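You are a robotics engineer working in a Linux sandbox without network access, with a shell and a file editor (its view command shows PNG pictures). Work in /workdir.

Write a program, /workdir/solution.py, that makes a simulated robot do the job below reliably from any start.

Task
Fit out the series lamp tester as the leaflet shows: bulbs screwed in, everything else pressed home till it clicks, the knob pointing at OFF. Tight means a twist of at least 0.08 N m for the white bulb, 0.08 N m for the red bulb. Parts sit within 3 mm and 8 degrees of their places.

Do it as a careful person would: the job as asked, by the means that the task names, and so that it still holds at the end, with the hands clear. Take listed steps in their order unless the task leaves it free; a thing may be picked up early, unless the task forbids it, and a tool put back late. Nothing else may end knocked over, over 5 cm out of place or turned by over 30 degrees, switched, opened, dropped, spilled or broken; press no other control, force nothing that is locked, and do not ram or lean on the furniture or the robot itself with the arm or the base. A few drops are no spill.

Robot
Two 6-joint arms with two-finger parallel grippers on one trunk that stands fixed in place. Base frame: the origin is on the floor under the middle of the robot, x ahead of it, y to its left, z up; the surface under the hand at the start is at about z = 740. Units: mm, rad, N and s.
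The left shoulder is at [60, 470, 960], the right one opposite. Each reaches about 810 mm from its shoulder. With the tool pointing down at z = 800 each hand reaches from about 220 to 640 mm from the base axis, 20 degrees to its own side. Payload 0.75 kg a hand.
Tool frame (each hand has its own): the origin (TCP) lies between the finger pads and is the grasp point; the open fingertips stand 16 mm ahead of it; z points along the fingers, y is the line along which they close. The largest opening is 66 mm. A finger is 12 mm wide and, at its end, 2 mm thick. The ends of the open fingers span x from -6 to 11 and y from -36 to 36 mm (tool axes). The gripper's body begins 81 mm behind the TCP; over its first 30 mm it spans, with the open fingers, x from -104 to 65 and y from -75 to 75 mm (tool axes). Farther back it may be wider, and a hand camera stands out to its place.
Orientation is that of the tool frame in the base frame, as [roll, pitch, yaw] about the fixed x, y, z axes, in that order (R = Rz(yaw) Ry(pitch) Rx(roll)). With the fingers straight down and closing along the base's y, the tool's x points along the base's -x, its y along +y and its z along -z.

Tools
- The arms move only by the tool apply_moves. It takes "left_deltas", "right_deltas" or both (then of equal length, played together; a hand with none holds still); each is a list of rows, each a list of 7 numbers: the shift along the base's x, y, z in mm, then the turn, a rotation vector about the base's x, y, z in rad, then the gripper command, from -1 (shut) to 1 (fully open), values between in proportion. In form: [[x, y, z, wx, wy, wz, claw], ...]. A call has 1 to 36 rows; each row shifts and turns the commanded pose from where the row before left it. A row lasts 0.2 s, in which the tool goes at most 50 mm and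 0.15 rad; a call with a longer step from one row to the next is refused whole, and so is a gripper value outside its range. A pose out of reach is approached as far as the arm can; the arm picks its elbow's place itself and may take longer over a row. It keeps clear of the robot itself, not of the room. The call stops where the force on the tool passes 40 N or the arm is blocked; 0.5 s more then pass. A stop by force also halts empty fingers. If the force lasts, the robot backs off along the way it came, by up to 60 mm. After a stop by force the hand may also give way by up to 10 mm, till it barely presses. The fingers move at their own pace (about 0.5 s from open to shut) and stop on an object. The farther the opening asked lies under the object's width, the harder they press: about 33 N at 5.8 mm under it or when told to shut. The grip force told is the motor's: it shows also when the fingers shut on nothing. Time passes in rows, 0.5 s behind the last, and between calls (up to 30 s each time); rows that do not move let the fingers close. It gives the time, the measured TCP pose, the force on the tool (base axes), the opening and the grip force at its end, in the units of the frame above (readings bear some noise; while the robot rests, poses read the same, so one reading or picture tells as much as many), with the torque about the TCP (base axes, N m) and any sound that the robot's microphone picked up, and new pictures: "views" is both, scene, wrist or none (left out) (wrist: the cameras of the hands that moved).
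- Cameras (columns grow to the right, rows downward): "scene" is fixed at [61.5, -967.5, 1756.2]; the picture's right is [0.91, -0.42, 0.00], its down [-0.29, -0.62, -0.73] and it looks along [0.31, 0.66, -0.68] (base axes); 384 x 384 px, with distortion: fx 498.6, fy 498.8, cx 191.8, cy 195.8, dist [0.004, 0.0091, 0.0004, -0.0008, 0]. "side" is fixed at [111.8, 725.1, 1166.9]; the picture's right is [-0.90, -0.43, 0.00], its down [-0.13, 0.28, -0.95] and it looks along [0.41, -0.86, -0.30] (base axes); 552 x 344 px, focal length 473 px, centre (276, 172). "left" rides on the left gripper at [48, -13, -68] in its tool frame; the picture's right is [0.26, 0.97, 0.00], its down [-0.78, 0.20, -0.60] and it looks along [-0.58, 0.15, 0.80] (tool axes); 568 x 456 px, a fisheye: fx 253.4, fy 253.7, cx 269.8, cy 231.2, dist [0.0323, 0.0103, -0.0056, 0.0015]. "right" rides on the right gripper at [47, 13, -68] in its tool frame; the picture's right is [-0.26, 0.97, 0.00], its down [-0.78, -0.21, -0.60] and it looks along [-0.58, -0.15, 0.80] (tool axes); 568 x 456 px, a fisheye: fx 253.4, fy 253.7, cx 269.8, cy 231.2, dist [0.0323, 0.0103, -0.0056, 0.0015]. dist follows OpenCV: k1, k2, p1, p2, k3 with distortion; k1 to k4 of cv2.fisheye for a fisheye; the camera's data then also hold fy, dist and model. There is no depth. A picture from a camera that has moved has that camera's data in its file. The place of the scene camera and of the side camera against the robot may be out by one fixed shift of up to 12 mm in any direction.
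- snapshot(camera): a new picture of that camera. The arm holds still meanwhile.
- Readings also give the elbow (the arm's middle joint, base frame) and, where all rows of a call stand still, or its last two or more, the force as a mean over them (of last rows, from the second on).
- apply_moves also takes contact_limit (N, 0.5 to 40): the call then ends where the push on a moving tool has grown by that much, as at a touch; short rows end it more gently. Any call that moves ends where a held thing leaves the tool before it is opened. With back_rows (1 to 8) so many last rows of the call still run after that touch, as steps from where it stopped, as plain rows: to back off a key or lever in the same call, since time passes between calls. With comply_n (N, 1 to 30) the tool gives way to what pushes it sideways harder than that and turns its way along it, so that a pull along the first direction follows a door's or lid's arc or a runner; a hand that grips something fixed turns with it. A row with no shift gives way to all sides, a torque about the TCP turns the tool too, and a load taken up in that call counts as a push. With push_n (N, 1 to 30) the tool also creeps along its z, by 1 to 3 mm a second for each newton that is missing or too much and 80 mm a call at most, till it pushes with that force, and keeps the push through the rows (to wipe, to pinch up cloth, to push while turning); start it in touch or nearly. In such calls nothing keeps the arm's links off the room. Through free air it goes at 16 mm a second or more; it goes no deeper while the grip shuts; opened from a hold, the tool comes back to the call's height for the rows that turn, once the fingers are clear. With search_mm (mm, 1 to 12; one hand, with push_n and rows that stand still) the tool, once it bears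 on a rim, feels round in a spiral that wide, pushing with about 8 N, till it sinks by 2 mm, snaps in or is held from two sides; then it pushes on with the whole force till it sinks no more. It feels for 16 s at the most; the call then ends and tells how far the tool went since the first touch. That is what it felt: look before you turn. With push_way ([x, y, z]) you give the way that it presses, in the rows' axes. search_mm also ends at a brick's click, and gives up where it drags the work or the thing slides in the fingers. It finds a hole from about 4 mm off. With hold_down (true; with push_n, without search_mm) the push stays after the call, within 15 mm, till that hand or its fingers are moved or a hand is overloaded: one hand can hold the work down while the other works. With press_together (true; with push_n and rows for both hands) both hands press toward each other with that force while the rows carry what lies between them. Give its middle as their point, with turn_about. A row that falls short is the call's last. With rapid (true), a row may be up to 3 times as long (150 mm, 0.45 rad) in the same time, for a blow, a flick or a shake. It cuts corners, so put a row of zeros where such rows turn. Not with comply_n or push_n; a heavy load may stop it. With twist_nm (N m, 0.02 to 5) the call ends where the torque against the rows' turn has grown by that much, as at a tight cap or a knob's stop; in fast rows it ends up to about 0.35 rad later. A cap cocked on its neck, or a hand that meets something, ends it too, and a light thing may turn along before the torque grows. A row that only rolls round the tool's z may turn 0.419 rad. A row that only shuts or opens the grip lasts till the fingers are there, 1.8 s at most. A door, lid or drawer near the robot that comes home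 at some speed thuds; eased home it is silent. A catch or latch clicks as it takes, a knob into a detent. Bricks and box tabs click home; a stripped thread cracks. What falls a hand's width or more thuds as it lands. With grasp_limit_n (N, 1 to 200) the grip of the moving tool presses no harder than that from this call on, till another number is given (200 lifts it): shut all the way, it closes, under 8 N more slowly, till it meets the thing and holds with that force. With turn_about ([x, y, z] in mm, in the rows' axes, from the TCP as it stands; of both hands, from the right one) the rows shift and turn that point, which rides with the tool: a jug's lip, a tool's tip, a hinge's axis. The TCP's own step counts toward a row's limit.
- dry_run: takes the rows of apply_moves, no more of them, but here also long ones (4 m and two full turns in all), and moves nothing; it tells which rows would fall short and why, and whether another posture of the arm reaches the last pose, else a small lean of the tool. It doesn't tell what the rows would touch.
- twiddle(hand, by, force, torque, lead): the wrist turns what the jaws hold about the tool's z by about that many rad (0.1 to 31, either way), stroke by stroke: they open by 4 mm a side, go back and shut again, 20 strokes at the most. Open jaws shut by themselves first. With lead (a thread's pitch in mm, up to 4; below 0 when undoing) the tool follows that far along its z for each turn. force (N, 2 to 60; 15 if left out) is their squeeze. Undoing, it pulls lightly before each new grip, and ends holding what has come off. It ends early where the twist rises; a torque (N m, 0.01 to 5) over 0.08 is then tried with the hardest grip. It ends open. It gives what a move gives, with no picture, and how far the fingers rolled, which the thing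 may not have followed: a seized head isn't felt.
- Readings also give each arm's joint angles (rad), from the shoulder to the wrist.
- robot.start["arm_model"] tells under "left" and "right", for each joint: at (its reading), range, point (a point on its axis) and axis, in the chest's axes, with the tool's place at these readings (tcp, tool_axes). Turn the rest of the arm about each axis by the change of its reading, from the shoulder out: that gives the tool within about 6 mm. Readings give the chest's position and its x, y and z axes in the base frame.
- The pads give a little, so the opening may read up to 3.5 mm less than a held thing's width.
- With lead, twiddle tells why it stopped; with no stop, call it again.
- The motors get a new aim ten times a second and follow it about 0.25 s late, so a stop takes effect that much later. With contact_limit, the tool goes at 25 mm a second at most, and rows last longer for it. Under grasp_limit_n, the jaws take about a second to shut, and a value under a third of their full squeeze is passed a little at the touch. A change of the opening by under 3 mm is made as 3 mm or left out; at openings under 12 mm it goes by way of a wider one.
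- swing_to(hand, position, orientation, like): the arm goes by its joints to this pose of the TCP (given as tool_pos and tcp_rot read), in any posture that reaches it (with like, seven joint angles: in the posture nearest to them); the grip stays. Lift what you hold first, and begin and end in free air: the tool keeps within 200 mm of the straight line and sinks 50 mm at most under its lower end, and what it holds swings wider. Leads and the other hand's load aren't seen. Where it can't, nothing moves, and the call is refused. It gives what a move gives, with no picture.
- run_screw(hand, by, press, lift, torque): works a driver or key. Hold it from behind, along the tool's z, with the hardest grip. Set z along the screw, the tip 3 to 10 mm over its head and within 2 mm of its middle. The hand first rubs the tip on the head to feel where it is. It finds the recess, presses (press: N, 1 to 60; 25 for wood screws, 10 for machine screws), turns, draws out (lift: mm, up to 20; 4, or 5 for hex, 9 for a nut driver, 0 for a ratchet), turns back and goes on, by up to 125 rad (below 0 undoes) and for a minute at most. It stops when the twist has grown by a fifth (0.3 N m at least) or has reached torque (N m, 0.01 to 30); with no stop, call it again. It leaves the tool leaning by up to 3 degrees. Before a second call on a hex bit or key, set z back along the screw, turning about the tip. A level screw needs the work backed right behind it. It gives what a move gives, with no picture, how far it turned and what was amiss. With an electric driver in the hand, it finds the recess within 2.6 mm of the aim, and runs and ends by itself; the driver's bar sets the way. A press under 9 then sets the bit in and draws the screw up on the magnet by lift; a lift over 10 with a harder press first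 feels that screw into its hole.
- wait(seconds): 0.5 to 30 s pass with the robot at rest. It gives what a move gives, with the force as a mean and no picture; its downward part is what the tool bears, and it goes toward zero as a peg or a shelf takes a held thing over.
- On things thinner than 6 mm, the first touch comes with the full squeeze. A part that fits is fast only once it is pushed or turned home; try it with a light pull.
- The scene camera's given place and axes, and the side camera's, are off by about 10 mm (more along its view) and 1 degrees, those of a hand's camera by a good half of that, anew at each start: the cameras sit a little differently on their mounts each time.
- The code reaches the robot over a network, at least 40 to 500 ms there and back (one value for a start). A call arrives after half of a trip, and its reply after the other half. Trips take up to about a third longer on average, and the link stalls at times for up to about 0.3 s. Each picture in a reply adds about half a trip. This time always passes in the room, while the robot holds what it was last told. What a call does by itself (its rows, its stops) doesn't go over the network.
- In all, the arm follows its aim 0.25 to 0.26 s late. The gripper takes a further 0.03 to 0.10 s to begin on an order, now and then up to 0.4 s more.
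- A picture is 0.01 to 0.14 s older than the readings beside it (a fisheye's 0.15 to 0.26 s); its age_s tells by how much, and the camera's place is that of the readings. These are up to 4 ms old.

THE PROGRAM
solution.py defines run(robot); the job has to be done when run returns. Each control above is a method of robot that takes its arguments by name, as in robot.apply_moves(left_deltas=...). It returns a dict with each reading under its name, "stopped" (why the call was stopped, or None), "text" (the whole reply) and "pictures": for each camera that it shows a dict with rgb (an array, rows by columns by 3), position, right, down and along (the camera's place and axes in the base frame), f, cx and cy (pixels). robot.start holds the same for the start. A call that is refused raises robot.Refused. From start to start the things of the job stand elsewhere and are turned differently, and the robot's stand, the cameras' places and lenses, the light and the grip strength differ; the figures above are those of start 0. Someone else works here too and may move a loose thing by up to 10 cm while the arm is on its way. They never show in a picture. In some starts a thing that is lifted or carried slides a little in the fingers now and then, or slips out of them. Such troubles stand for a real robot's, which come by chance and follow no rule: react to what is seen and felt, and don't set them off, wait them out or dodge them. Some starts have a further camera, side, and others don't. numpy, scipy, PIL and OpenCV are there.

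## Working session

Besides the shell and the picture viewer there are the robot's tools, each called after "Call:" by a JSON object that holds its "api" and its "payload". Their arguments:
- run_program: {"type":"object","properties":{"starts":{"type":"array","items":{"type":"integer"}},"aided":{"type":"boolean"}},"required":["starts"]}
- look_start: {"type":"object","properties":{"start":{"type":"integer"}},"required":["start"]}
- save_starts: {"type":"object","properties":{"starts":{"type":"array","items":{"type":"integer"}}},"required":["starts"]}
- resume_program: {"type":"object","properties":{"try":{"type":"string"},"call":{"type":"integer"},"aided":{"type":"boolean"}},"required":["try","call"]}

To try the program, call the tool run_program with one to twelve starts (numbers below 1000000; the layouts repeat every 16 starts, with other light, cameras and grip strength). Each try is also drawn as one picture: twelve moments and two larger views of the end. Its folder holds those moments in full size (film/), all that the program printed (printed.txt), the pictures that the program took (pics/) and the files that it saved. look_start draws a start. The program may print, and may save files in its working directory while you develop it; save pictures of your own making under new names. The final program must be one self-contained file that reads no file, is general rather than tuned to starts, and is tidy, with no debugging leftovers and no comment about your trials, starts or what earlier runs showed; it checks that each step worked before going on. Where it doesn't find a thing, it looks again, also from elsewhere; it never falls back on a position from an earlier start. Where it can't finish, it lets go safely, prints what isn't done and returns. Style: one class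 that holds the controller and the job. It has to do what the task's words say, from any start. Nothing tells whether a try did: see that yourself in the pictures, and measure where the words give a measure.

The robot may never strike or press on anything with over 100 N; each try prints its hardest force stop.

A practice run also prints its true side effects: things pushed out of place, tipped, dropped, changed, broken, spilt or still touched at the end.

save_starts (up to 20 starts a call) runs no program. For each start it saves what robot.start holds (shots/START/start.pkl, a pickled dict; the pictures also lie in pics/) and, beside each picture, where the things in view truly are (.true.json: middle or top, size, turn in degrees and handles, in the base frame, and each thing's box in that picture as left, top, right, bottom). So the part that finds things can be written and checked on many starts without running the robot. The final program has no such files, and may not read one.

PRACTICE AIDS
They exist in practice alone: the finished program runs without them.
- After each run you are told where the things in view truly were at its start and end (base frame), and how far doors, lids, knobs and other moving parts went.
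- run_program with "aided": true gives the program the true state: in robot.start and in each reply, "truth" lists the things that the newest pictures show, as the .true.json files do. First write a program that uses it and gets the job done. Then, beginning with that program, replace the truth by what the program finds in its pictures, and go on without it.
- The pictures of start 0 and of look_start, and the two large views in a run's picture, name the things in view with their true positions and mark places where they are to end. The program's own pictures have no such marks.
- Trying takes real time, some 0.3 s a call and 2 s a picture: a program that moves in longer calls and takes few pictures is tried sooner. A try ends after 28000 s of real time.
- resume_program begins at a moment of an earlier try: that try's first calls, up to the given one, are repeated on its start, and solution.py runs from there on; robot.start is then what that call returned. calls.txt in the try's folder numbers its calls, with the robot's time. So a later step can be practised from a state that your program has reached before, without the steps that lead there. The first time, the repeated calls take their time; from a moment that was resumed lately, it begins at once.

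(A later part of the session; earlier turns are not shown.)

```bash
cd /workdir; cat src/d_world.py src/h_space.py; cat dev.py tap.py rp.py lg.sh
```

```text
# ---------------------------------------------------------------- the things of the job

(CREAM, CHINA, STEEL, GREY, BLACK, BAKELITE, SLOT, WOOD, BOARD, TABLE, MAT, RED, ORANGE, SHELL, BRASS, YELLOW,
 GREEN, BLUE) = range(18)
# Per paint: hue (two log ratios), the way in which it varies most, its spread along and across that, its log brightness.
PAINTS = np.array([
    [0.05, -0.18, -0.82, 0.025, 0.018, 4.97, 5.50], [0.03, -0.11, -0.92, 0.039, 0.018, 4.92, 5.56],
    [0.03, -0.09, -0.92, 0.050, 0.019, 4.44, 5.44], [0.08, -0.18, -1.35, 0.038, 0.021, 4.41, 5.02],
    [0.05, -0.14, -1.18, 0.189, 0.067, 3.26, 4.49], [0.045, -0.075, -0.9, 0.040, 0.022, 3.25, 4.9],
    [0.37, -0.36, -1.17, 0.164, 0.087, 2.63, 3.79], [0.32, -0.36, -1.06, 0.072, 0.025, 3.35, 4.67],
    [0.18, -0.35, -1.10, 0.036, 0.022, 4.19, 5.04], [0.18, -0.23, -1.00, 0.040, 0.019, 3.75, 4.97],
    [-0.17, -0.20, -0.16, 0.022, 0.021, 4.20, 4.80], [1.05, -0.22, -0.11, 0.298, 0.065, 3.70, 5.00],
    [0.55, -1.26, -1.48, 0.319, 0.065, 3.81, 4.92], [0.45, -1.00, -1.44, 0.456, 0.075, 3.47, 4.48],
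    [0.30, -0.86, -1.37, 0.112, 0.028, 3.86, 4.84], [0.21, -1.09, -1.53, 0.269, 0.030, 3.76, 5.18],
    [-0.46, -0.50, 0.71, 0.086, 0.032, 3.94, 5.08], [-0.37, 0.29, -0.43, 0.085, 0.024, 3.96, 5.17]], np.float32)
WARMER_IN_SHADE = np.float32(np.isin(np.arange(len(PAINTS)), (BAKELITE, WOOD)) * 0.12)
BOARD_TOP, PLATE = 9.0, 48.8
LAMPS = {"red bulb": (52.0, 40.0), "white bulb": (52.0, 115.0)}
CUPS = {"green capacitor": (-45.0, 20.0, 17.5, GREEN), "blue capacitor": (-45.0, 75.0, 15.0, BLUE),
        "yellow capacitor": (-45.0, 125.0, 12.5, YELLOW)}
JACKS = [(-12.0, -45.0), (-47.0, -45.0), (-82.0, -45.0)]
FUSE_BASES = [(50.0, -45.0), (50.0, -115.0)]
NEON, SHAFT = (4.0, -3.0), (-55.0, -118.0)
BULB_RINGS = [(75.0, 225.0), (75.0, 305.0)]
LINK_HOLDERS = [(-10.0, -225.0), (-55.0, -225.0), (-100.0, -225.0)]
FUSE_HOLDERS = [(70.0, -225.0), (70.0, -300.0)]


def tester():
    """The empty tester. It sets the bench's frame: the origin on the table under its middle, x away from its front."""
    z = PLATE
    pieces = [Box(0, 0, BOARD_TOP, z - 0.4, 210, 330, WOOD), Box(0, 0, z - 0.4, z, 200, 320, CREAM)]
    for (x, y), ring in zip(LAMPS.values(), (RED, GREY)):
        pieces += [Round(x, y, z, z + 0.1, 33.5, ring), Round(x, y, z, z + 2.5, 28.7, CHINA),
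                   Round(x, y, z + 2.5, z + 25, 20.8, CHINA, bore=(12.9, 20, SHELL, SHELL))]
    for x, y, r, paint in CUPS.values():
        pieces += [Round(x, y, z, z + 0.1, r + 7.5, paint),
                   Round(x, y, z, z + 13, r + 2.9, BLACK, bore=(r + 0.6, 12.8, BLACK, paint))]
    for x, y in JACKS:
        for side in (-9.5, 9.5):
            pieces += [Round(x, y + side, z, z + 15, 6.2, RED), Box(x, y + side, z + 15, z + 15.05, 4.3, 4.3, SLOT)]
    for x, y in FUSE_BASES:
        pieces += [Box(x, y, z, z + 15.6, 66, 32, CHINA)]
        pieces += [Box(x + side, y, z + 15.6, z + 15.65, 11, 3.1, SLOT) for side in (-18, 18)]
    pieces += [Round(*NEON, z, z + 2.4, 10.4, GREY), Round(*NEON, z + 2.4, z + 9.5, 4.3, STEEL),
               Round(*SHAFT, z, z + 2.1, 8, BRASS), Round(*SHAFT, z + 2.1, z + 14.4, 2.9, STEEL)]
    return Solid(pieces)


def job_board():
    """The board on which the tester stands, with its holders for the loose parts."""
    z = BOARD_TOP
    pieces = [Box(0, 0, 0, z, 250, 720, BOARD)]
    pieces += [Round(x, y, z, z + 17, 21.2, WOOD, bore=(15.2, 16.9, WOOD, WOOD)) for x, y in BULB_RINGS]
    pieces += [Round(x, y, z, z + 3.5, r + 5.5, WOOD, bore=(r + 0.5, 3.4, WOOD, BOARD))
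               for x, y, r in ((-75, 215, 12.5), (-20, 265, 15), (-75, 315, 17.5))]
    for x, y in LINK_HOLDERS:
        slots = [Box(x, y + side, z + 15, z + 15.05, 5.8, 5.8, SLOT) for side in (-9.5, 9.5)]
        pieces += [Box(x, y, z, z + 15, 18, 38, WOOD, slots=slots), *slots]
    for x, y in FUSE_HOLDERS:
        slots = [Box(x + side, y, z + 13, z + 13.05, 12.8, 5.8, SLOT) for side in (-18, 18)]
        pieces += [Box(x, y, z, z + 13, 60, 26, WOOD, slots=slots), *slots]
    pieces += [Round(x, -305, z, z + 8, 2.0, STEEL) for x in (-25, -90)]
    return Solid(pieces)


class Kind:
    """A sort of part. Its own frame has z up as it is fitted, and the origin in the middle of its main piece.

    spins: in how many turns about z it looks the same.  sockets: its fitted poses.  sink: how far it goes into them.
    pinches: (the axis that the jaws close along, the points that they may hold).  stands: what may be up when it is set down.
    twins: turns that lay the main piece on itself but give the part another look.  mark: tells twins apart in red light,
    as points on an end face that are lighter, points that are darker, and by how much at least.  holders: its places on the board.
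    thread: how far it is screwed down from where it stands in its socket."""

    def __init__(self, name, pieces, spins, sockets, sink, pinches, stands, twins, mark=None, holders=(), thread=0.0):
        self.name, self.solid, self.paint, self.sink, self.mark, self.thread = name, Solid(pieces), pieces[0].paint, sink, mark, thread
        self.spins, self.twins, self.pinches = pose(rot_z(around(spins))), pose(np.array(twins)), pinches
        self.sockets, self.holders = ([at(*place) for place in places] for places in (sockets, holders))
        self.round = not isinstance(pieces[0], Box)
        self.rests = np.array([frame(up, EX).T for up in ([EX, EZ, -EZ] if self.round else [EX, EY, EZ, -EZ])])
        self.skin = self.solid.skin(4.0)
        self.skin = self.skin[self.solid.distance(self.skin) > -0.5]
        self.foot, self.top, self.size = self.skin[:, 2].min(), self.skin[:, 2].max(), np.linalg.norm(self.skin, axis=1).max()
        self.stands = [pose(frame(up, EY).T, -(self.skin @ unit(up)).min() * EZ) for up in stands]
        bulk = [piece for piece in pieces if piece.distance(piece.centre) < -0.7]
        points = [piece.skin(1.5) for piece in bulk]
        paints, points = np.repeat([piece.paint for piece in bulk], list(map(len, points))), np.concatenate(points)
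        chosen = np.random.default_rng(0).permutation(np.flatnonzero(self.solid.distance(points) > -0.3))[:160]
        points, self.dot_paints = points[chosen], paints[chosen]
        self.normals = np.float32(unit(np.stack([self.solid.distance(points + e) - self.solid.distance(points - e) for e in np.eye(3)], 1)))
        self.dots = np.float32(np.c_[points - 0.3 * self.normals, np.ones(len(points))])


def kinds():
    """The parts, in the leaflet's order."""
    def grid(x=(0,), y=(0,), z=(0,)):
        return np.stack(combinations(x, y, z), 1)

    ends = [np.eye(3), rot_x(np.pi)]
    pointer = np.linspace([4, 0, 9.1], [13, 0, 9.1], 8)
    beside = np.concatenate([pointer @ rot_z(a) for a in (-0.9, -0.6, 0.6, 0.9)])
    made = [
        Kind("lens", [Round(0, 0, -6.7, 6.7, 9, ORANGE), Round(0, 0, 6.7, 9.9, 9, ORANGE, 5.5)],
             spins=24, sockets=[(*NEON, PLATE + 9.1)], sink=7.1, pinches=[(EY, grid(z=(0, 3))), (EZ, grid(z=(1.6,)))],
             stands=[EZ, EX], twins=ends,
             mark=(circle(7, -6.7, 2), circle(2.5, -6.7, 1), 0.07)),
        Kind("knob", [Round(0, 0, -8.9, 8.9, 16, BAKELITE, 15.4), Box(8.2, 0, 8.9, 9.3, 12.5, 2.8, STEEL)],
             spins=1, sockets=[(*SHAFT, PLATE + 11.2)], sink=12.1,
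             pinches=[(R @ EY, grid(z=(1,))) for R in rot_z(around(24)[:12])] + [(EZ, grid())],
             stands=[EZ, EX], twins=[end @ spin for end in ends for spin in rot_z(around(72))], mark=(pointer, beside, 0.15)),
        Kind("link", [Box(0, 0, -11.85, 11.85, 12.7, 32.7, BAKELITE, 2.4)] + [Round(0, y, -25.5, -11.85, 1.4, STEEL) for y in (-9.5, 9.5)],
             spins=2, sockets=[(x, y, PLATE + 27) for x, y in JACKS], sink=14.0,
             pinches=[(EY, grid(x=(-2, 2), z=(-2, 4))), (EX, grid(y=(-7, 0, 7), z=(0, 4))), (EZ, grid(x=(-2, 2), y=(-2, 0, 2)))],
             stands=[EX, EY, -EZ], twins=ends,
             holders=[(x, y, BOARD_TOP + 27) for x, y in LINK_HOLDERS]),
        Kind("fuse", [Box(0, 0, -11, 11, 55.9, 21.8, CHINA, 2.6)] + [Box(x, 0, -22.8, -11, 9.9, 1.6, BRASS) for x in (-18, 18)],
             spins=2, sockets=[(x, y, PLATE + 26.6) for x, y in FUSE_BASES], sink=12.0,
             pinches=[(EY, grid(x=(-22, -11, 0, 11, 22), z=(0, 5))), (EX, grid(z=(0, 3))), (EZ, grid(y=(-3, 0, 3)))],
             stands=[EX, EY, -EZ], twins=rot_x(around(4)), holders=[(x, y, BOARD_TOP + 24) for x, y in FUSE_HOLDERS])]
    for name, (x, y, r, paint) in CUPS.items():
        made.append(Kind(name, [Round(0, 0, -25.3, 25.3, r, paint), Round(0, 0, 25.3, 25.35, r - 2.8, BAKELITE)],
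                         spins=24, sockets=[(x, y, PLATE + 25.5)], sink=12.8, pinches=[(EY, grid(z=(-10, 0, 8, 16))), (EZ, grid())],
                         stands=[EZ, EX], twins=ends))
    for (name, place), paint in zip(LAMPS.items(), (RED, CHINA)):
        made.append(Kind(name, [Ball(0, 22.5, paint), Round(0, 0, -26.9, -11.3, 12.8, paint, 18), Round(0, 0, -46.2, -26.9, 12.8, STEEL),
                                Round(0, 0, -51.5, -46.2, 5.7, STEEL, 12.8)],
                         spins=24, sockets=[(*place, PLATE + 67)], sink=9.0, pinches=[(R @ EY, grid()) for R in rot_x([0, 0.35, 0.7])],
                         stands=[(0.978, 0, 0.208)],
                         twins=ends[:1], holders=[(x, y, BOARD_TOP + 51.5) for x, y in BULB_RINGS], thread=10.7))
    return {kind.name: kind for kind in made}


class Space:
    """The distance to the nearest thing, up to FAR, on a grid over the table."""

    CELL, FAR, CORNER, SHAPE = 2.0, 24.0, np.array([-340.0, -560.0, 0.0]), np.array([320, 560, 82])

    def __init__(self, grid=None):
        heights = np.minimum(np.arange(self.SHAPE[2]) * self.CELL, self.FAR)
        self.grid = np.broadcast_to((4 * heights).astype(np.int8), self.SHAPE).copy() if grid is None else grid.copy()

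    @classmethod
    def patches(cls, solid, T):
        """The distances round each piece of a thing, with their places in the grid."""
        patches = []
        for piece in solid.pieces:
            skin = apply(T, piece.skin(max(piece.reach / 3, 2.0)))
            low, high = (np.clip((corner - cls.CORNER) / cls.CELL, 0, cls.SHAPE).astype(int)
                         for corner in (skin.min(0) - cls.FAR, skin.max(0) + cls.FAR + 2 * cls.CELL))
            values = np.zeros(high - low, np.int8)
            cells = (np.indices((1, *values.shape[1:])).reshape(3, -1).T + low) * cls.CELL + cls.CORNER
            for i, layer in enumerate(values):
                distance = piece.distance(apply(inv(T), cells + i * cls.CELL * EX))
                layer.flat = np.round(4 * distance.clip(-cls.FAR, cls.FAR))
            patches.append((tuple(map(slice, low, high)), values))
        return patches

    def add(self, patches):
        for place, values in patches:
            np.minimum(self.grid[place], values, out=self.grid[place])
        return self

    def distance(self, P):
        cells = (P - self.CORNER.astype(P.dtype)) / P.dtype.type(self.CELL)
        x, y = (np.clip(cells[..., k] + 0.5, 0, self.SHAPE[k] - 1).astype(np.int32) for k in (0, 1))
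        z = np.clip(cells[..., 2], 0, self.SHAPE[2] - 1.001)
        index, share = (x * self.SHAPE[1] + y) * self.SHAPE[2] + z.astype(np.int32), z % 1
        return np.minimum((self.grid.take(index) * (1 - share) + self.grid.take(index + 1) * share) / 4, P[..., 2])

    def clearance(self, poses, points, needs=0.0):
        """For each pose: by how much the points clear everything, beyond what each needs."""
        chunks = np.array_split(poses.astype(np.float32), len(poses) * len(points) // 100000 + 1)
        return np.concatenate([(self.distance(apply(T, points.astype(np.float32))) - needs).min(1) for T in chunks])


class Heaps:
    """Whatever else stands or lies on the table. Views from above leave its height open, so there are two coarse
    grids of distances: to all that it may fill, and to a mound on its footprint."""

    CELL, CORNER, SHAPE = 7.0, np.array([-280.0, -644.0, 3.5]), np.array([100, 185, 44])
    X, Y = np.indices(SHAPE[:2]) * CELL + CORNER[:2, None, None]
    LEVELS = CORNER[2] + np.arange(SHAPE[2]) * CELL

    def __init__(self, heights, slopes=(3.5, 1.3)):
        inward = self.CELL * ndimage.distance_transform_edt(heights > 0)
        self.most, self.least = (self.field(self.LEVELS < np.minimum(heights, 5 + slope * inward)[..., None]) for slope in slopes)

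    @classmethod
    def unseen(cls):
        """A cautious guess, for the time before the table has been looked over."""
        return cls(np.maximum(np.clip(1.5 * (cls.X - 110), 0, 280), np.clip(2 * (np.abs(cls.Y) - 340), 0, 150)) + 50 * (cls.X > -270), (9, 9))

    @classmethod
    def carved(cls, clues):
        """All that no view shows the bare table or the bench behind."""
        standing, heights = floor_height(cls.X, cls.Y) < PLATE, np.zeros_like(cls.X)
        for z in cls.LEVELS[cls.LEVELS > BOARD_TOP]:
            P = np.c_[cls.X[standing], cls.Y[standing], np.full(standing.sum(), z)]
            plain, other = np.zeros((2, len(P)))
            for clue in clues if len(P) else []:
                uv = clue.view.project(P) / 2
                shown = sample(clue.plain, uv) * (clue.shows(P, 12) & (sample(np.uint8(clue.blind), uv) == 0))
                plain, other = plain + (shown > 0.5), other + (shown < -0.5)
            standing[standing] = (other > 2.5 * plain) | (plain == 0) & (heights[standing] > 0)
            heights[standing] = z + 1
        return cls(ndimage.grey_closing(ndimage.grey_opening(heights, 3), 7))

    def field(self, filled):
        filled[-1, -1, 0] = True
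        outside, inside = (np.float32(ndimage.distance_transform_edt(cells)) for cells in (~filled, filled))
        return self.CELL * np.where(filled, 0.5 - inside, outside - 0.5)

    def clearance(self, poses, points):
        """For each pose: the points' least distances from the heaps at their largest and at their smallest."""
        found = []
        for T in np.array_split(np.float32(poses), len(poses) * len(points) // 100000 + 1):
            cells = ((apply(T, np.float32(points)) - self.CORNER) / self.CELL + 0.5).astype(int)
            cells = np.ravel_multi_index(np.moveaxis(cells, -1, 0), self.SHAPE, mode="clip")
            found.append([grid.ravel()[cells].min(1) for grid in (self.most, self.least)])
        return np.concatenate(found, 1)
import glob,pickle,json,sys,os
open('/tmp/src_all.py','w').write(''.join(open(f).read() for f in sorted(glob.glob('/workdir/src/[a-z]_*.py')))+open('/workdir/tap.py').read()); exec(compile(open('/tmp/src_all.py').read(),'/tmp/src_all.py','exec'))
from mon import mon
np.set_printoptions(suppress=True,linewidth=200,precision=2)
def campose(p):
    R=np.c_[p['right'],p['down'],p['along']]; U,_,V=np.linalg.svd(R); return pose(U@V,p['position'])
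def toolpose(r,h): return pose(Rotation.from_euler('xyz',r[h+'_tcp_rot']).as_matrix(),r[h+'_tool_pos'])
def snaps(run): return [e for e in pickle.load(open(f'/workdir/runs/{run}/log.pkl','rb')) if e[0]=='snap']
def ortho(pic,T,z,x0,x1,y0,y1,s):
    L=Lens(pic); X,Y=np.meshgrid(np.arange(x1,x0,-1/s),np.arange(y1,y0,-1/s),indexing='ij')
    uv=L.project(apply(inv(T),np.stack([X,Y,X*0+z],-1))).astype(np.float32)
    return cv2.remap(pic['rgb'][...,::-1].copy(),uv[...,0],uv[...,1],cv2.INTER_CUBIC)
def calls(run):
    out=[]
    with open(f'/workdir/runs/{run}/calls.pkl','rb') as f:
        while True:
            try: e=pickle.load(f)
            except (EOFError,pickle.UnpicklingError): return out
            if e[2] and e[2].get('pictures'):
                for p in e[2]['pictures'].values(): p['rgb']=cv2.imdecode(np.frombuffer(p['rgb'],np.uint8),1)
            out.append(e)
class Done(BaseException): pass
class Replay:
    class Refused(Exception): pass
    def __init__(s,run,stop=10**9):
        s.c=[e for e in calls(run) if e[0]!='note']; s.start=s.c[0][2]; s.n=0; s.stop=stop
    def note(s,*a): pass
    def __getattr__(s,name):
        def call(**kw):
            s.n+=1
            if s.n>=min(len(s.c),s.stop): raise Done()
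            assert s.c[s.n][0]==name,(s.n,name,s.c[s.n][0]); return s.c[s.n][2]
        return call
def loadviews(run):
    lens={h:Lens(p) for h,p in calls1(run)['pictures'].items() if h in('left','right')}; V=[]
    for h,png,cam,f,gain,found in pickle.load(open(f'/workdir/runs/{run}/views.pkl','rb')):
        v=View(cv2.imdecode(np.frombuffer(png,np.uint8),1),lens[h],cam,np.unpackbits(f).reshape(456,568),gain); v.hand=h; v.found=found; V.append(v)
    return V
def calls1(run):
    e=pickle.load(open(f'/workdir/runs/{run}/calls.pkl','rb'))[2]
    for p in e['pictures'].values(): p['rgb']=cv2.imdecode(np.frombuffer(p['rgb'],np.uint8),1)
    return e
def draw(v,things,s=1,box=None,only=None):
    im=cv2.resize(np.clip(v.image/64,0,255).astype(np.uint8)[...,::-1],None,fx=s,fy=s,interpolation=cv2.INTER_CUBIC)
    for k in (range(len(things)) if only is None else only):
        e=v.edges([things[k]]+things[:k]+things[k+1:],2,3.0 if s<3 else 2.0)
        for u in e.uv: cv2.circle(im,tuple(int(round((c+.5)*s-.5)) for c in u),0 if s<3 else 1,(255,0,255),-1)
    if box is not None:
        c,r=box; u,w=v.project(np.array(c,float)); im=cv2.getRectSubPix(im,(2*r*s,2*r*s),((u+.5)*s,(w+.5)*s))
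    return im
def shots(run,by=None,lo=0,hi=10**9):
    """the snaps of a replayed run (rp.py)"""
    lens={h:Lens(p) for h,p in calls1(run)['pictures'].items() if h in('left','right')}
    with open(f'/workdir/runs/{run}/snaps.pkl','rb') as f:
        while True:
            try: s=pickle.load(f)
            except EOFError: return
            if lo<=s['n']<=hi and (by is None or by in s['by']):
                L=lens[s['hand']]; s['view']=View(cv2.imdecode(np.frombuffer(s['png'],np.uint8),1),L,s['camera'],finger_mask(L,s['mount'],round(s['gap'])),s['gain']); yield s


import pickle, traceback, zlib, time
class Tap:
    """dev only: records every call"""
    def __init__(s,robot):
        s.r=robot; s.start=robot.start; s.Refused=robot.Refused; s.f=open('calls.pkl','wb'); s.n=0; s.all=[]; s.truth=robot.start.get('truth'); s.put('start',{},robot.start)
    def put(s,name,kw,out):
        out=dict(out)
        for t in out.get('truth') or []:
            if 'centre' in t and not any(u['name']==t['name'] and np.linalg.norm(np.subtract(u['centre'],t['centre']))<5 for u in s.all): s.all.append(t)
        if out.get('truth'): s.truth=out['truth']
        if out.get('pictures'): out['pictures']={c:{**p,'rgb':cv2.imencode('.png',p['rgb'])[1].tobytes()} for c,p in out['pictures'].items()}
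        pickle.dump((name,kw,out),s.f); s.f.flush()
    def note(s,*a): pickle.dump(('note',a,None),s.f)
    def __getattr__(s,name):
        def call(**kw):
            out=getattr(s.r,name)(**kw); s.n+=1; s.put(name,kw,out); return out
        return call
np.set_printoptions(suppress=True,linewidth=200,precision=2)
import resource, gzip
class _P(pickle.Pickler):
    def persistent_id(s,o):
        if isinstance(o,type) and globals().get(o.__name__) is o: return o.__name__
        if type(o).__name__ in('Tap','Replay'): return 'ROBOT'
class _U(pickle.Unpickler):
    def persistent_load(s,n): return None if n=='ROBOT' else globals()[n]
def checkpoint(job):
    now=job.now; job.now=None
    with gzip.open('state_%d.pkl'%job.robot.n,'wb',1) as f: _P(f).dump(job)
    job.now=now; print('checkpoint',job.robot.n)
def restore(robot,run,n):
    with gzip.open('/workdir/runs/%s/state_%d.pkl'%(run,n),'rb') as f: job=_U(f).load()
    job.robot=Tap(robot); job.robot.n=n; job.now=robot.start; return job
def MB(): return 'MB %d cpu %.0f'%(resource.getrusage(0).ru_maxrss//1024,time.process_time())
def show(job,arm,tag,site=None):
    r=job.now; h=arm.name; s=''
    if site is not None:
        T=job.tool(arm)@arm.hold; f=np.array([0,0,arm.load.kind.foot]); s='foot %s rot %s'%((apply(T,f)-apply(site,f)).round(1),np.degrees(difference(T,site)[3:]).round(1))
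    print(tag,'#%d t%.0f'%(job.robot.n,r['time_s']),s,'F',np.round(r.get(h+'_mean force',r[h+'_contact_force']),1),'gap',job.gap(arm),(r['stopped'] or '')[:60],r.get('heard',''))
def log(job,*a):
    r=job.now; h=(job.active or job.right).name
    f=lambda v:'%.2f'%v if isinstance(v,(float,np.floating)) else str(np.round(v,2)) if isinstance(v,np.ndarray) else str(v)
    print('#%d t%.0f'%(job.robot.n,r['time_s']),*map(f,a),'| F',np.round(r.get(h+'_mean force',r[h+'_contact_force']),1),r[h+'_finger_gap'],(r['stopped'] or '')[:70],r.get('heard',''))
TRUE={'lens':'orange neon lens','knob':'regulator knob','link':'black shorting link','fuse':'china fuse carrier'}
def wrong(job,kind,T):
    """estimated pose against the truth of the newest picture"""
    r=job.robot
    if T is None or not getattr(r,'truth',None): return ''
    for t in r.truth:
        if t['name']=='series lamp tester': r.tester=t
    if not isinstance(r.__dict__.get('tester'),dict): return ''
    B=pose(rot_z(np.radians(r.tester['yaw']+90)),[*r.tester['centre'][:2],740.]); W=B@T
    name=TRUE.get(kind.name,kind.name.replace(' cap',' test cap')); mid=apply(W,(kind.top+kind.foot)/2*EZ)
    c=[t for t in r.truth if t['name']==name]
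    if not c: return '(unseen)'
    t=min(c,key=lambda t:np.linalg.norm(t['centre']-mid)); s=''
    if kind.name=='knob': s=' yaw %.0f/%.0f'%(np.degrees(np.arctan2(T[1,0],T[0,0])),(t['yaw']-r.tester['yaw']+180)%360-180)
    return '(err %s tilt %.0f/%d%s)'%((mid-t['centre']).round(0),np.degrees(angle_between(W[:3,2],EZ)),t['tilt'],s)
def finish(job):
    r=job.robot; print('DONE' if all(not job.open_sockets(k) for k in job.kinds.values()) else 'INCOMPLETE',MB(),'t',job.now['time_s'])
def guarded(job):
    try: job.work()
    except Exception: traceback.print_exc(file=sys.stdout)
    finish(job)
import sys
"""rp.py run [n0 n1]: replays a run with its own code; saves what every snap saw to runs/X/snaps.pkl"""
import sys,pickle,glob,gzip,io,os,contextlib
run=sys.argv[1]; src=open(f'/workdir/runs/{run}/solution.py').read(); exec(compile(src,'sol','exec'))
run=sys.argv[1]
class Done(BaseException): pass
def stream():
    with open(f'/workdir/runs/{run}/calls.pkl','rb') as f:
        while True:
            try: e=pickle.load(f)
            except (EOFError,pickle.UnpicklingError): raise Done()
            if e[0]!='note': yield e
class Replay:
    class Refused(Exception): pass
    def __init__(s): s.it=stream(); s.n=-1; s.truth=None; s.start=s.next()[2]
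    def next(s):
        e=next(s.it); s.n+=1
        if e[2].get('truth'): s.truth=e[2]['truth']
        for p in (e[2].get('pictures') or {}).values(): s.png=p['rgb']; p['rgb']=cv2.imdecode(np.frombuffer(p['rgb'],np.uint8),1)
        return e
    def __getattr__(s,name):
        def call(**kw):
            e=s.next(); assert e[0]==name,(s.n,name,e[0]); return e[2]
        return call
robot=Replay(); job=Job(robot); checkpoint=lambda job:None; snap=Job.snap; out=open(f'/workdir/runs/{run}/snaps.pkl','wb')
def keep(self,arm):
    v=snap(self,arm); fr=sys._getframe(1); names=[]
    while fr: names.append(fr.f_code.co_name); fr=fr.f_back
    pickle.dump(dict(n=robot.n,by=names[:5],hand=arm.name,png=robot.png,camera=v.camera,mount=arm.mount,gap=self.gap(arm),gain=arm.gain,found=v.found,hold=arm.hold if arm.load else None,
        load=self.parts.index(arm.load) if arm.load else None,parts=[(p.kind.name,p.pose,p.socket is not None) for p in self.parts],truth=robot.truth,tester=robot.__dict__.get('tester')),out); return v
Job.snap=keep
try:
    with contextlib.redirect_stdout(io.StringIO()): job.work()
except Done: pass
print(run,robot.n)
#!/bin/bash
# lg.sh run from to [exclude]: log lines between call numbers
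awk -v a=$2 -v b=$3 '/^#/{n=substr($1,2)+0} n>=a&&n<=b' runs/$1/log.txt | grep -vE "${4:-^checkpoint}" | sed -E 's/np.float64//g; s/ +/ /g; s/\[ /[/g; s/ \]/]/g; s/capacitor/cap/g; s/ t[0-9]+ / /; s/stopped in row.*/STOP/' | cut -c1-${5:-170}
```

```bash
cd /workdir; cat src/j_plan.py src/i_arm.py; ps aux | grep -E "rp.py" | head
```

```text
# ---------------------------------------------------------------- planning grips

ROOM_TO_TAKE, ROOM_TO_LEAVE = 13.0, 8.0
ANYHOW = 6.0


class Grips:
    """The ways to hold a kind of part: the tool's poses in the part's frame, the widths held and the drawbacks.

    The jaws may come askew to flat or straight sides, which turn to them as they shut: `skews` are such poses of the tool."""

    def __init__(self, kind):
        poses, widths, drawbacks = [], [], []
        for axis, points in kind.pinches:
            line = np.arange(0, 40, 0.1)
            width = round(2 * line[(kind.solid.distance(points[0] + line[:, None] * axis) > 0).argmax()])
            pitch, flip, depth, k = combinations(around(48 if len(points) > 8 else 24), (-1, 1), (12, 7), np.arange(len(points)))
            R = frame(axis, EZ) @ rot_z(pitch) @ rot_x(flip * np.pi / 2)
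            T = pose(R, points[k] - TIP[0] * R[..., 0] - depth[:, None] * R[..., 2])
            skin = apply(inv(T), kind.skin)
            play = np.min([finger_distance(skin, min(width + room, 66)) for room in (3, ROOM_TO_TAKE)], (0, 2))
            free = play > -1.5
            drawback = (0.015 * depth + 0.012 * np.hypot(*points[k, :2].T) + 0.002 * np.abs(points[k, 2])
                        + 0.3 * (width > 50) + 0.3 * abs(axis[2]) + 0.4 * np.maximum(1 - play, 0))
            poses.append(T[free])
            widths.append(np.full(free.sum(), width))
            drawbacks.append(drawback[free])
        self.poses, self.widths, self.drawbacks = map(np.concatenate, (poses, widths, drawbacks))
        tilt, yaw = combinations((0, -0.25, 0.25), (0, -0.33, 0.33)) if not kind.thread else np.zeros((2, 1))
        self.skews, self.skew_costs = at(*PADS) @ pose(rot_x(tilt) @ rot_z(yaw)) @ at(*-PADS), 2 * np.hypot(1.3 * tilt, yaw)

    def shun(self, grip):
        """Make a grip that has failed, and those like it, dearer."""
        self.drawbacks = self.drawbacks + 0.6 * (np.einsum("nij,ij->n", self.poses[:, :3, :3], self.poses[grip, :3, :3]) > 2.9)


def way_up(tool):
    """The steepest way for the open hand to leave what lies between its fingers."""
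    return unit(EZ - tool[:3, 1] * tool[2, 1])


def hand_points(arm, width, room, thin=1):
    """Points on a hand that closes on, or opens from, this width, and the clearance that each of them needs."""
    points = np.r_[finger_points(min(width + room, 66)), finger_points(width)[:160:2], arm.body][::thin]
    return points, np.interp(-points[:, 2], [-12, 10, 80], [0.3, 1.5, 6.0])


def hardship(arm, tools, width, room, space, heaps, thin=1, slack=0.0):
    """For each pose of the tool: how awkward it is to bring the hand there from above; infinite where it can't be.

    With slack, the fingers may graze things by so many mm, at a price."""
    cost = np.full(len(tools), np.inf)
    points, needs = hand_points(arm, width, room, thin)
    few = points[(points @ np.random.default_rng(0).normal(size=(3, 60))).argmax(0)]
    ok = np.flatnonzero((np.float32(tools[:, 2]) @ np.float32(np.c_[few, np.ones(len(few))].T)).min(1) > -slack)
    margin = arm.margin(arm.posture(tools[ok])) + 0.02 * slack
    ok, margin = ok[margin > 0], margin[margin > 0]
    margin = np.minimum(margin, arm.margin(arm.posture(shifted(tools[ok], 45 * EZ))) + 0.08 + 0.02 * slack)
    clear = space.clearance(tools[ok], points, needs)
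    most, least = heaps.clearance(tools[ok], points[::2])
    cost[ok] = (2.0 * np.maximum(0.2 + 0.02 * slack - margin, 0) + 0.12 * np.maximum(3 - clear, 0) + 0.6 * np.maximum(-clear, 0)
                + 0.012 * np.clip(10 - most, 0, 40) + 0.06 * np.maximum(4 - least, 0) + 0.15 * (1 + tools[ok, 2, 2]) + 0.8 * np.abs(tools[ok, 2, 1]))
    cost[ok[(clear < -slack) | (margin < 0) | (least < -25)]] = np.inf
    return cost


def site_costs(arms, kind, grips, sites, room, space, heaps, thin=1, slack=0.0, skew=np.eye(4)):
    """By site, arm and grip: the least hardship over the part's like turns, and the turn that gives it."""
    costs = np.full((len(sites), len(arms), len(grips.poses), len(kind.spins)), np.inf, np.float32)
    for width in np.unique(grips.widths):
        chosen = grips.widths == width
        held = kind.spins @ (grips.poses[chosen, None] @ skew)
        for k in range(0, len(sites), 12):
            tools = sites[k:k + 12, None, None] @ held
            level = np.abs(tools[..., 2, 1]) < (0.75 if thin == 1 else 0.1)
            for a, arm in enumerate(arms):
                cost = np.full(level.shape, np.inf)
                cost[level] = hardship(arm, tools[level], width, room, space, heaps, thin, slack)
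                costs[k:k + 12, a, chosen] = cost
    return costs.min(-1), costs.argmin(-1)


def first_move(start, spare, goal, drawbacks, aside=False):
    """The cheapest way from the start to the goal over spare sites (at least one, if `aside`), given costs by (site,) arm and grip.

    Gives the arm and the grip of its first move, and the costs of the whole way by where that move ends:
    at a spare site, at the goal or, failing those, with the part put down anyhow."""
    ends, values = np.r_[spare, goal[None], np.zeros_like(goal)[None]], np.r_[np.full(len(spare), ANYHOW), 0, ANYHOW]
    for _ in range(3):
        onward = (ends + values[:, None, None]).min(0) + drawbacks + 1.0
        values[:-2] = np.minimum((spare + onward).min((1, 2)), ANYHOW)
    values[-2] = np.inf if aside else 0
    totals = ends + values[:, None, None] + start + drawbacks + 1.0
    _, arm, grip = np.unravel_index(totals.argmin(), totals.shape)
    return arm, grip, totals[:, arm, grip]


class Plan(NamedTuple):
    """The next move of a part: the cost of its whole way, the grip's number, the tool's pose in the part's frame
    once the jaws are shut and its skew before, and the sites to which the part may go, the best first."""

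    cost: float
    arm: Arm
    grip: int
    held: np.ndarray
    skew: np.ndarray
    sites: list


class Arm:
    """What is known of one arm: where its tool truly is, in the bench's frame, for given readings.

    The state is filtered from sightings of the bench: the base's pose, the joints' zeros, the tool's seat, the joints' scales."""

    SPREAD = np.r_[15, 15, 10, 0.01, 0.01, 0.03, [0.03] * 6, 0.7, 0.7, 1.0, [0.005] * 3, [0.003] * 6]
    REST = np.array([0, 0.4, 1.2, 0, 1.0, 0])

    def __init__(self, name, start):
        self.name, self.side = name, 1 if name == "left" else -1
        self.chain = Chain(start["arm_model"][name], np.array(start["chest position"]))
        picture = start["pictures"][name]
        self.lens, self.gain, self.casts = Lens(picture), np.ones(3), []
        self.mount = self.given_mount = inv(read_pose(start, name)) @ camera_pose(picture)
        self.aim, self.way, self.opening = read_pose(start, name), np.zeros(6), 66.0
        self.body, self.masks, self.load, self.hold = body_points(self.side), {}, None, None
        self.anchor(at(-500, 0, -TABLE_HEIGHT))

    def anchor(self, base):
        """Begin afresh from a rough pose of the robot's base in the bench's frame."""
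        self.rough, self.state, self.doubt, self.last = base, np.zeros(24), np.diag(self.SPREAD ** 2), self.REST

    def loosen(self):
        self.doubt = self.doubt + np.diag(np.r_[1, 1, 0, 0, 0, 0.006 ** 2, np.zeros(18)])

    def frames(self, state):
        return moved(self.rough, np.zeros(3), state[:6]), nudged(np.eye(4), state[12:18])

    def true_posture(self, reading, state=None):
        state = self.state if state is None else state
        return reading + state[6:12] + state[18:] * (reading - self.REST)

    def read_posture(self, q):
        return self.REST + (q - self.REST - self.state[6:12]) / (1 + self.state[18:])

    def tool(self, q, state=None):
        base, seat = self.frames(self.state if state is None else state)
        return base @ self.chain.forward(q) @ seat

    def posture(self, T):
        base, seat = self.frames(self.state)
        return self.chain.inverse(inv(base) @ T @ inv(seat))

    def margin(self, q):
        return self.chain.margin(self.read_posture(q))

    def camera(self, reading, state):
        """The camera's pose at these joint readings, and its slopes by the state."""
        poses = [self.tool(self.true_posture(reading, s), s) @ self.mount for s in state + np.r_[np.zeros((1, 24)), 1e-5 * np.eye(24)]]
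        return poses[0], np.stack([difference(T, poses[0]) for T in poses[1:]], 1) * 1e5

    def expect(self, reading):
        """Where the camera should be, and the covariance of that."""
        travel = np.abs(reading - self.last).sum()
        self.doubt = self.doubt + np.diag(np.r_[[0.002] * 2, np.zeros(4), [2e-7 * travel] * 6, np.zeros(12)])
        self.last = reading
        T, J = self.camera(reading, self.state)
        return T, J @ self.doubt @ J.T

    def learn(self, reading, camera, information):
        noise = 4 * np.linalg.inv(information + weights(50, 0.3)) + np.linalg.inv(weights(0.2, 0.001))
        state = self.state
        for _ in range(3):
            T, J = self.camera(reading, state)
            K = self.doubt @ J.T @ np.linalg.inv(J @ self.doubt @ J.T + noise)
            state = self.state + K @ (difference(camera, T) + J @ (state - self.state))
        self.state, self.doubt = state, self.doubt - K @ J @ self.doubt
        self.doubt = (self.doubt + self.doubt.T) / 2

    def fingers(self, gap):
        if round(gap) not in self.masks:
            self.masks[round(gap)] = finger_mask(self.lens, self.mount, round(gap))
        return self.masks[round(gap)]


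def read_pose(reply, name):
    return pose(Rotation.from_euler("xyz", reply[name + "_tcp_rot"]).as_matrix(), reply[name + "_tool_pos"])


def camera_pose(picture):
    R = np.c_[picture["right"], picture["down"], picture["along"]]
    return pose(Rotation.from_matrix(R).as_matrix(), picture["position"])
agent     7159  0.0  0.0   4320  2612 ?        S    21:31   0:00 grep -E rp.py
```

```bash
cd /workdir; for s in 38 40 41 42; do echo "--- $s"; grep -nE "TROUBLE|looked over|STOP|stopped|DONE|INCOMP" runs/025_start$s/log.txt | cut -c1-200; done
```

```text
--- 38
119:#293 t572 TROUBLE it is no longer where it was | F [-4.4 -2.3  1. ] 35.0  
124:#302 t602 TROUBLE it is no longer where it was | F [0.3 0.5 1.5] 35.0  
155:#354 t712 TROUBLE: put down anyhow | F [ 6.3  2.9 -2.9] 54.9  
319:#701 t1373 turned [ 0.63 -0.33  0.92] 0.38 | F [ 0.4 -1.5 -0.1] 43.0 stopped in row 4 (left hand): the torque grew by the amount asked; the 
362:#819 t1615 turned [-0.58  0.82 -2.61] 0.35 | F [1.1 0.8 3.1] 43.0 stopped in row 12 (left hand): the torque grew by the amount asked; th 
366:#838 t1648 looked over [0.47 0.52 0.54 0.77 0.57 0.4  0.33 0.82 0.72 0.66 0.69 0.62] | F [ 0.4 -1.4  1.4] 58.8  
368:DONE MB 292 cpu 77 t 1654.6
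--- 40
82:#225 t476 TROUBLE it didn't find its socket | F [-1.  -0.7 -0.6] 31.9  
141:#352 t700 TROUBLE the fingers did not close on it | F [ 1.6 -2.3 -0.9] 40.7  
200:#461 t945 TROUBLE it is no longer where it was | F [0.3 0.1 1.2] 48.0  
241:#540 t1089 TROUBLE it doesn't click home | F [ 0.2 -0.7 -2.1] 0.0  
316:#662 t1312 push 33 33.00 [0.73 0.29 0.15] 0.01 | F [ 0.9 -0.4 37.1] 0.0 stopped in row 4 (left hand): the force on the tool passed its limit a 
333:#693 t1369 TROUBLE it doesn't sit in its place | F [-4.5  1.   1.2] 0.0  
417:#901 t1784 turned [ 0.63 -0.27 -0.42] 0.73 | F [ 0.1 -0.5 -2.4] 43.1 stopped in row 5 (left hand): the torque grew by the amount asked; the 
460:#1014 t2027 turned [-0.53  1.22 -4.77] 0.29 | F [ 3.  -0.9  3.2] 42.2 stopped in row 12 (left hand): the torque grew by the amount asked; th 
464:#1032 t2061 looked over [0.52 0.48 0.79 0.63 0.73 0.37 0.34 0.64 0.68 0.61 0.66 0.48] | F [ 0.1 -0.9  1.5] 58.5  
466:DONE MB 281 cpu 91 t 2066.5
--- 41
20:#107 t267 TROUBLE it didn't find its socket | F [-7.5 -8.9  4.1] 16.5  
160:#340 t735 TROUBLE it doesn't sit in its place | F [-4.4 -5.3  0.3] 0.0  
312:#625 t1349 TROUBLE it doesn't sit in its place | F [ 1.6 -4.  -2.7] 0.0  
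405:#845 t1783 turned [ 0.28 -0.27  0.84] 0.32 | F [-1.8  1.2  1.1] 43.8 stopped in row 5 (left hand): the torque grew by the amount asked; the 
457:#972 t2080 turned [-0.1  -1.42 -0.37] 0.10 | F [ 3.4 -0.3  4. ] 43.5 stopped in row 15 (left hand): the torque grew by the amount asked; th 
461:#990 t2114 looked over [0.49 0.52 0.56 0.74 0.59 0.33 0.39 0.82 0.68 0.73 0.77 0.68] | F [ 0.4 -1.7  1.2] 58.6  
463:DONE MB 295 cpu 89 t 2121.2
--- 42
113:#281 t562 TROUBLE it didn't find its socket | F [ 0.5  1.2 -0.8] 32.0  
240:#516 t1011 TROUBLE it doesn't sit in its place | F [-3.9  4.3 -0.1] 0.0  
360:#785 t1593 turned [-0.08 -0.75 -0.73] 1.17 | F [-2.7 -0.5 -2.6] 43.5 stopped in row 4 (right hand): the torque grew by the amount asked; th 
420:#984 t2067 turned [0.52 0.35 0.25] 1.25 | F [-0.4  0.7 -4. ] 42.8 stopped in row 4 (left hand): the torque grew by the amount asked; the 
424:#1003 t2098 looked over [0.38 0.41 0.36 0.73 0.53 0.32 0.39 0.72 0.67 0.68 0.69 0.82] | F [-2.9  6.  -0.8] 59.2  
426:DONE MB 329 cpu 101 t 2104.3
```

```bash
cd /workdir; echo 38; ./lg.sh 025_start38 280 375; echo 40; ./lg.sh 025_start40 195 260; ./lg.sh 025_start40 335 375
```

```text
38
#280 in hand [-1.32 1.78 -0.06 -0.02 0.02 -0.02] 0.62 (err [1. -1. -2.] tilt 82/82) | F [5.2 2.2 -2.8] 21.0 
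#282 in hand [-0.47 0.26 -0.41 -0. 0. -0.] 0.41 (err [0. 1. 0.] tilt 89/89) | F [0.3 -0.1 0.4] 21.0 
#284 set down [-190. -220. 27.95] [-1.36 0.77 0.28] | F [-4.2 -1.8 7.7] 21.0 
#291 inspected [('fuse', 0.5), ('white bulb', 0.0)] (err [-0. -0. -0.] tilt 90/90) | F [-0.3 -0.6 -2.] 45.8 
#291 plan fuse 1.43 right [-0.71 0.02 -0.7] [True] | F [-0.3 -0.6 -2.] 45.8 
#293 before the grip [0.09 -0.33 0.2 -0.01 0. 0.01] 0.53 -0.28 0.00 | F [-4.4 -2.3 1.] 35.0 
#293 TROUBLE it is no longer where it was | F [-4.4 -2.3 1.] 35.0 
#297 inspected [('fuse', 0.29), ('white bulb', 0.0)] (err [-0. -1. -0.] tilt 90/90) | F [-1.6 -2.2 1.2] 35.0 
#299 inspected [('fuse', 0.17), ('white bulb', 0.0)] (err [-0. -0. -0.] tilt 90/90) | F [-4.5 -2.8 0.6] 35.0 
#299 plan fuse 1.43 right [-0.71 0.01 -0.71] [True] | F [-4.5 -2.8 0.6] 35.0 
#302 before the grip [0.19 0.05 0.24 -0. -0. 0.01] 0.53 -0.27 0.00 | F [0.3 0.5 1.5] 35.0 
#302 TROUBLE it is no longer where it was | F [0.3 0.5 1.5] 35.0 
#306 inspected [('fuse', 0.26), ('white bulb', 0.0)] (err [-0. -0. -0.] tilt 90/90) | F [-3.2 -4.6 1.3] 35.0 
#308 inspected [('fuse', 0.02), ('white bulb', 0.0)] (err [0. -2. 0.] tilt 86/90) | F [-5.3 -3.5 0.7] 35.0 
#310 inspected [('fuse', 0.33), ('white bulb', 0.0)] (err [-0. -0. -0.] tilt 90/90) | F [2.7 1.8 -1.6] 35.0 
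#310 plan fuse 1.45 right [-0.71 0.02 -0.7] [True] | F [2.7 1.8 -1.6] 35.0 
#312 before the grip [0.11 0.1 -0.04 0. -0. 0.] 0.52 0.53 0.63 | F [-4.4 -2.4 0.8] 35.0 
#314 at the grip [-0.55 0.41 -0.1] 0.00 | F [-4.1 -1.8 1.8] 35.0 
#315 gap 21.00 22 | F [-4.5 -1.9 1.9] 21.0 
#317 in hand [-0.16 0.32 0.03 -0. 0.01 0.] 0.69 (err [-0. -0. 0.] tilt 91/90) | F [3.6 1.8 -2.6] 21.0 
#319 in hand [0. 0.04 0.3 -0. 0.01 -0.01] 0.45 (err [0. 0. -1.] tilt 1/1) | F [-5. -5. 0.] 21.0 
#321 in hand [-0.24 -0.15 -0.28 -0. -0.02 0.] 0.32 (err [-1. 0. -0.] tilt 1/1) | F [0.2 0.1 1.2] 21.0 
#322 touch [-0.3 0.26 10.45] | F [-5.7 -5.9 3.8] 21.0 
#323 wiggled [0.37 0.14 8.36] | F [-1.2 -2.3 1.] 21.0 
#324 push 7 3 [0.36 0.18 6.92] 0.01 | F [-5.2 -3. 10.1] 21.0 
#325 push 11 4 [0.42 0.3 6.64] 0.02 | F [-10.2 -8.2 11.7] 21.0 
#326 push 15 7.60 [0.39 0.05 5.43] 0.02 | F [-4.3 -3.2 13.5] 21.0 
#327 eased [0.76 0.16 5.25] | F [-0.5 -0.8 0.1] 21.0 
#329 press with right [0.53 0.31 -0.79] 0.03 5.24 | F [0.7 0.1 -2.7] 45.8 
#333 tip on [1.75 0.61 5.95] 0.01 | F [0.5 0.1 4.1] 0.0 
#334 push 10 6 [2.04 1.89 5.57] 0.01 | F [-2.2 -2. 10.1] 0.0 
#335 push 14 9.50 [2.25 1.25 4.97] 0.01 | F [-1.9 -1.9 13.9] 0.0 
#336 push 18 14.60 [2.17 -0.57 0.48] 0.01 | F [-1.1 -1.5 17.] 0.0 snap
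#342 confirm [1.02 0.36 2.44 0.21] 0.37 0.23 (err [-0. 0. -0.] tilt 2/0) | F [-0.2 0.3 0.5] 0.0 
== fuse [50. -115.] MB 292 cpu 54
#346 inspected [('fuse', 0.96), ('white bulb', 0.03)] (err [-1. -1. -0.] tilt 54/52) | F [6.9 0.4 -2.8] 0.0 
#346 plan fuse 7.59 right [0.62 0.13 -0.77] [] | F [6.9 0.4 -2.8] 0.0 
#348 before the grip [0.13 -0.17 -0.08 -0.01 0.02 0.] 0.85 0.90 0.54 | F [-4.9 -2. 1.2] 65.8 
#351 at the grip [-0.21 -0.31 0.09] 0.01 | F [-5.7 -2.5 1.8] 65.8 
#352 gap 54.90 56 | F [-5.4 -1.9 1.8] 54.9 
#354 in hand [-4.75 0.07 5.01 0. -0.12 -0.] 0.56 (err [6. 2. -1.] tilt 60/52) | F [6.3 2.9 -2.9] 54.9 
#354 TROUBLE: put down anyhow | F [6.3 2.9 -2.9] 54.9 
#356 in hand [0.47 0.01 -0.27 -0. 0.02 0.] 0.44 (err [-1. 6. 1.] tilt 69/62) | F [0.2 -0.1 0.6] 54.9 
#358 set down [-190. -220. 13.08] [-1.99 0.01 2.39] | F [-6.4 -4.1 13.4] 54.9 
#365 inspected [('fuse', 0.7), ('white bulb', 0.01)] (err [-1. -0. -0.] tilt 90/90) | F [-1.6 -2.6 0.8] 65.8 
#365 plan fuse 1.82 right [-0.01 0.71 -0.71] [True] | F [-1.6 -2.6 0.8] 65.8 
#368 before the grip [-0.08 0.12 -0.16 -0. 0. 0.] 0.66 0.86 0.66 | F [0.6 0.3 1.4] 65.8 
#371 at the grip [0.06 -0.7 0.67] 0.00 | F [-2. -0.8 2.1] 65.8 
#372 gap 54.90 56 | F [-2. -1.2 3.] 54.9 
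#374 in hand [0.2 0.43 0.57 -0.01 0.01 -0.] 0.67 (err [-1. -1. -0.] tilt 90/90) | F [2.6 0.5 -3.4] 54.9 
40
#195 confirm [1.71 0.35 2.71 0.34] 0.46 0.58 (err [0. 1. -1.] tilt 3/0) | F [5.2 1.7 -2.5] 0.0 
== link [-47. -45.] MB 281 cpu 28
#199 inspected [('link', 0.49)] (err [-1. -0. 1.] tilt 93/90) | F [4.1 3.5 -2.2] 0.0 
#199 plan link 1.89 right [-0. 0.06 -1.] [True] | F [4.1 3.5 -2.2] 0.0 
#201 before the grip [-0.08 -0.42 0.04 -0. 0. 0.01] 0.40 0.86 0.56 | F [-4.1 -0.8 0.9] 45.8 
#204 at the grip [0.31 -0.66 -1.11] 0.01 | F [3.1 0.3 -2.4] 45.8 
#205 gap 31.90 33 | F [4.3 0.6 -0.5] 31.9 
#207 in hand [0.82 0.6 -0.81 -0. 0.02 0.01] 0.56 (err [-2. -1. 0.] tilt 94/90) | F [-0.8 -0.7 -2.6] 31.9 
#209 in hand [-0.04 -0.55 -0.36 -0. 0.01 -0.] 0.23 (err [0. -1. -0.] tilt 1/3) | F [-0.6 -1.4 2.] 31.9 
#211 in hand [-0.11 -0.14 0.18 -0. 0. 0.] 0.33 (err [0. -2. -0.] tilt 1/4) | F [-2. -4. 2.6] 31.9 
#213 touch [0.93 0.62 15.58] | F [-1.9 -3.1 6.1] 31.9 
#214 wiggled [1.31 1.88 15.43] | F [-0.7 -1.1 5.6] 31.9 
#215 wiggled [-1.44 6.2 11.69] | F [5. 5.7 -0.2] 31.9 
#216 wiggled [-1.7 4.44 8.] | F [4.2 4.2 -0.9] 31.9 
#219 in hand [-0.05 0.04 0.22 -0. -0.01 0.] 0.21 (err [-1. -4. -0.] tilt 1/6) | F [2.8 4.9 -4.4] 31.9 
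#221 touch [0.49 -0.96 15.46] | F [-3.5 -4.3 6.] 31.9 
#222 wiggled [-0.92 4.42 10.28] | F [2.2 3.3 0.4] 31.9 
#223 wiggled [-4.54 4.34 8.46] | F [-0.9 -0.2 1.4] 31.9 
#224 wiggled [-3.43 4.91 7.31] | F [-0.4 0.6 0.7] 31.9 
#225 TROUBLE it didn't find its socket | F [-1. -0.7 -0.6] 31.9 
#228 in hand [-0.73 0.53 1.63 0. -0.19 -0.] 0.00 (err [1. -2. -3.] tilt 80/84) | F [0. -0.2 0.5] 31.9 
#230 set down [-190. -220. 6.52] [-1.76 -1.24 -1.75] | F [-3.5 -2.2 2.8] 31.9 
#237 inspected [('link', 0.78)] (err [-1. -0. 1.] tilt 89/90) | F [0.3 0.3 1.] 56.8 
#237 plan link 1.34 right [-0.25 -0.02 -0.97] [True] | F [0.3 0.3 1.] 56.8 
#239 before the grip [-0.37 0.2 -0.07 -0. -0. -0.] 0.68 0.76 0.55 | F [-3.6 -2.7 0.9] 45.8 
#244 at the grip [-0.52 0.78 0.46] 0.01 | F [-1.3 -0.5 -1.6] 45.8 
#245 gap 31.90 33 | F [1.4 0.9 -0.6] 31.9 
#247 in hand [-1.45 1.25 0.75 -0. 0.06 0.02] 0.64 (err [-1. 0. -0.] tilt 92/90) | F [-0.1 -0. -2.9] 31.9 
#249 in hand [-0.22 -0.21 0.11 -0. 0.01 -0.] 0.31 (err [1. -0. -0.] tilt 1/2) | F [-1.8 -4.3 2.] 31.9 
#251 in hand [-0.25 0.02 0.34 -0. 0.01 0.] 0.36 (err [1. -1. -0.] tilt 0/3) | F [-1.7 -3.2 2.2] 31.9 
#253 touch [-0.59 -0.82 13.14] | F [-1.4 -2.5 3.6] 31.9 
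#254 wiggled [-0.86 -0.1 9.38] | F [-1.1 -2. 1.7] 31.9 
#255 push 7 3 [0.4 -0.21 3.58] 0.01 | F [-1.3 -1.8 5.7] 31.9 
#256 push 11 8.30 [0.73 -0.06 2.6] 0.01 | F [-1. -2.9 11.7] 31.9 
#257 push 15 11.30 [0.78 -0.03 2.47] 0.00 | F [-1.7 -2.4 14.3] 31.9 
#258 eased [-0.16 -0.13 3.] | F [-2.3 -0.8 -0.2] 31.9 
#260 press with right [0.17 0.04 -0.98] 0.00 3.00 | F [1.8 4.3 -3.7] 56.8 
#336 confirm [0.9 0.76 1.56 0.99] 0.42 0.70 (err [0. 0. -0.] tilt 2/0) | F [-6.2 -2.8 0.5] 0.0 
== fuse [50. -45.] MB 281 cpu 41
#340 inspected [('fuse', 0.53), ('white bulb', 0.04)] (err [1. 6. -7.] tilt 1/90) | F [-8.4 -1.4 1.1] 0.0 
#340 plan fuse 1.69 right [-0.47 0.14 -0.87] [True] | F [-8.4 -1.4 1.1] 0.0 
#342 before the grip [-0.21 0.04 0.7 -0.02 0.01 0.] 0.59 0.54 0.35 | F [8.1 2.2 -1.4] 35.0 
#350 at the grip [-0.4 2.75 0.82] 0.01 | F [4. -1. 0.2] 35.2 
#351 gap 28.20 22 | F [3.4 -1.1 0.] 28.2 
#352 TROUBLE the fingers did not close on it | F [1.6 -2.3 -0.9] 40.7 
#357 inspected [('fuse', 0.61), ('white bulb', 0.0)] (err [-0. 0. -1.] tilt 90/90) | F [6.7 5.5 -1.8] 41.1 
#357 plan fuse 4.12 right [0. -0. -1.] skew [False, False] | F [6.7 5.5 -1.8] 41.1 
#359 before the grip [-0.08 -0.26 -0.07 0.01 -0. 0.] 0.64 0.92 0.00 | F [5.5 2.6 -1.5] 66.0 
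#363 at the grip [-0.11 0.57 0.35] 0.01 | F [-0.5 -0.3 -2.5] 66.0 
#364 gap 58.70 56 | F [-0.3 -0.4 -0.6] 58.7 
#366 in hand [-5.17 -0.02 -0.62 0. -0.27 0.] 0.00 (err [1. -5. 1.] tilt 105/90) | F [-0.5 -0. -2.9] 58.7 
#368 in hand [0.08 -0. 0.05 0. -0.01 0.] 0.64 (err [-1. 6. 0.] tilt 91/76) | F [0.6 0.6 0.8] 58.7 
#370 set down [-190. -220. 10.9] [-0.99 -1.39 2.15] | F [-1.7 -2.2 9.2] 58.7 
```

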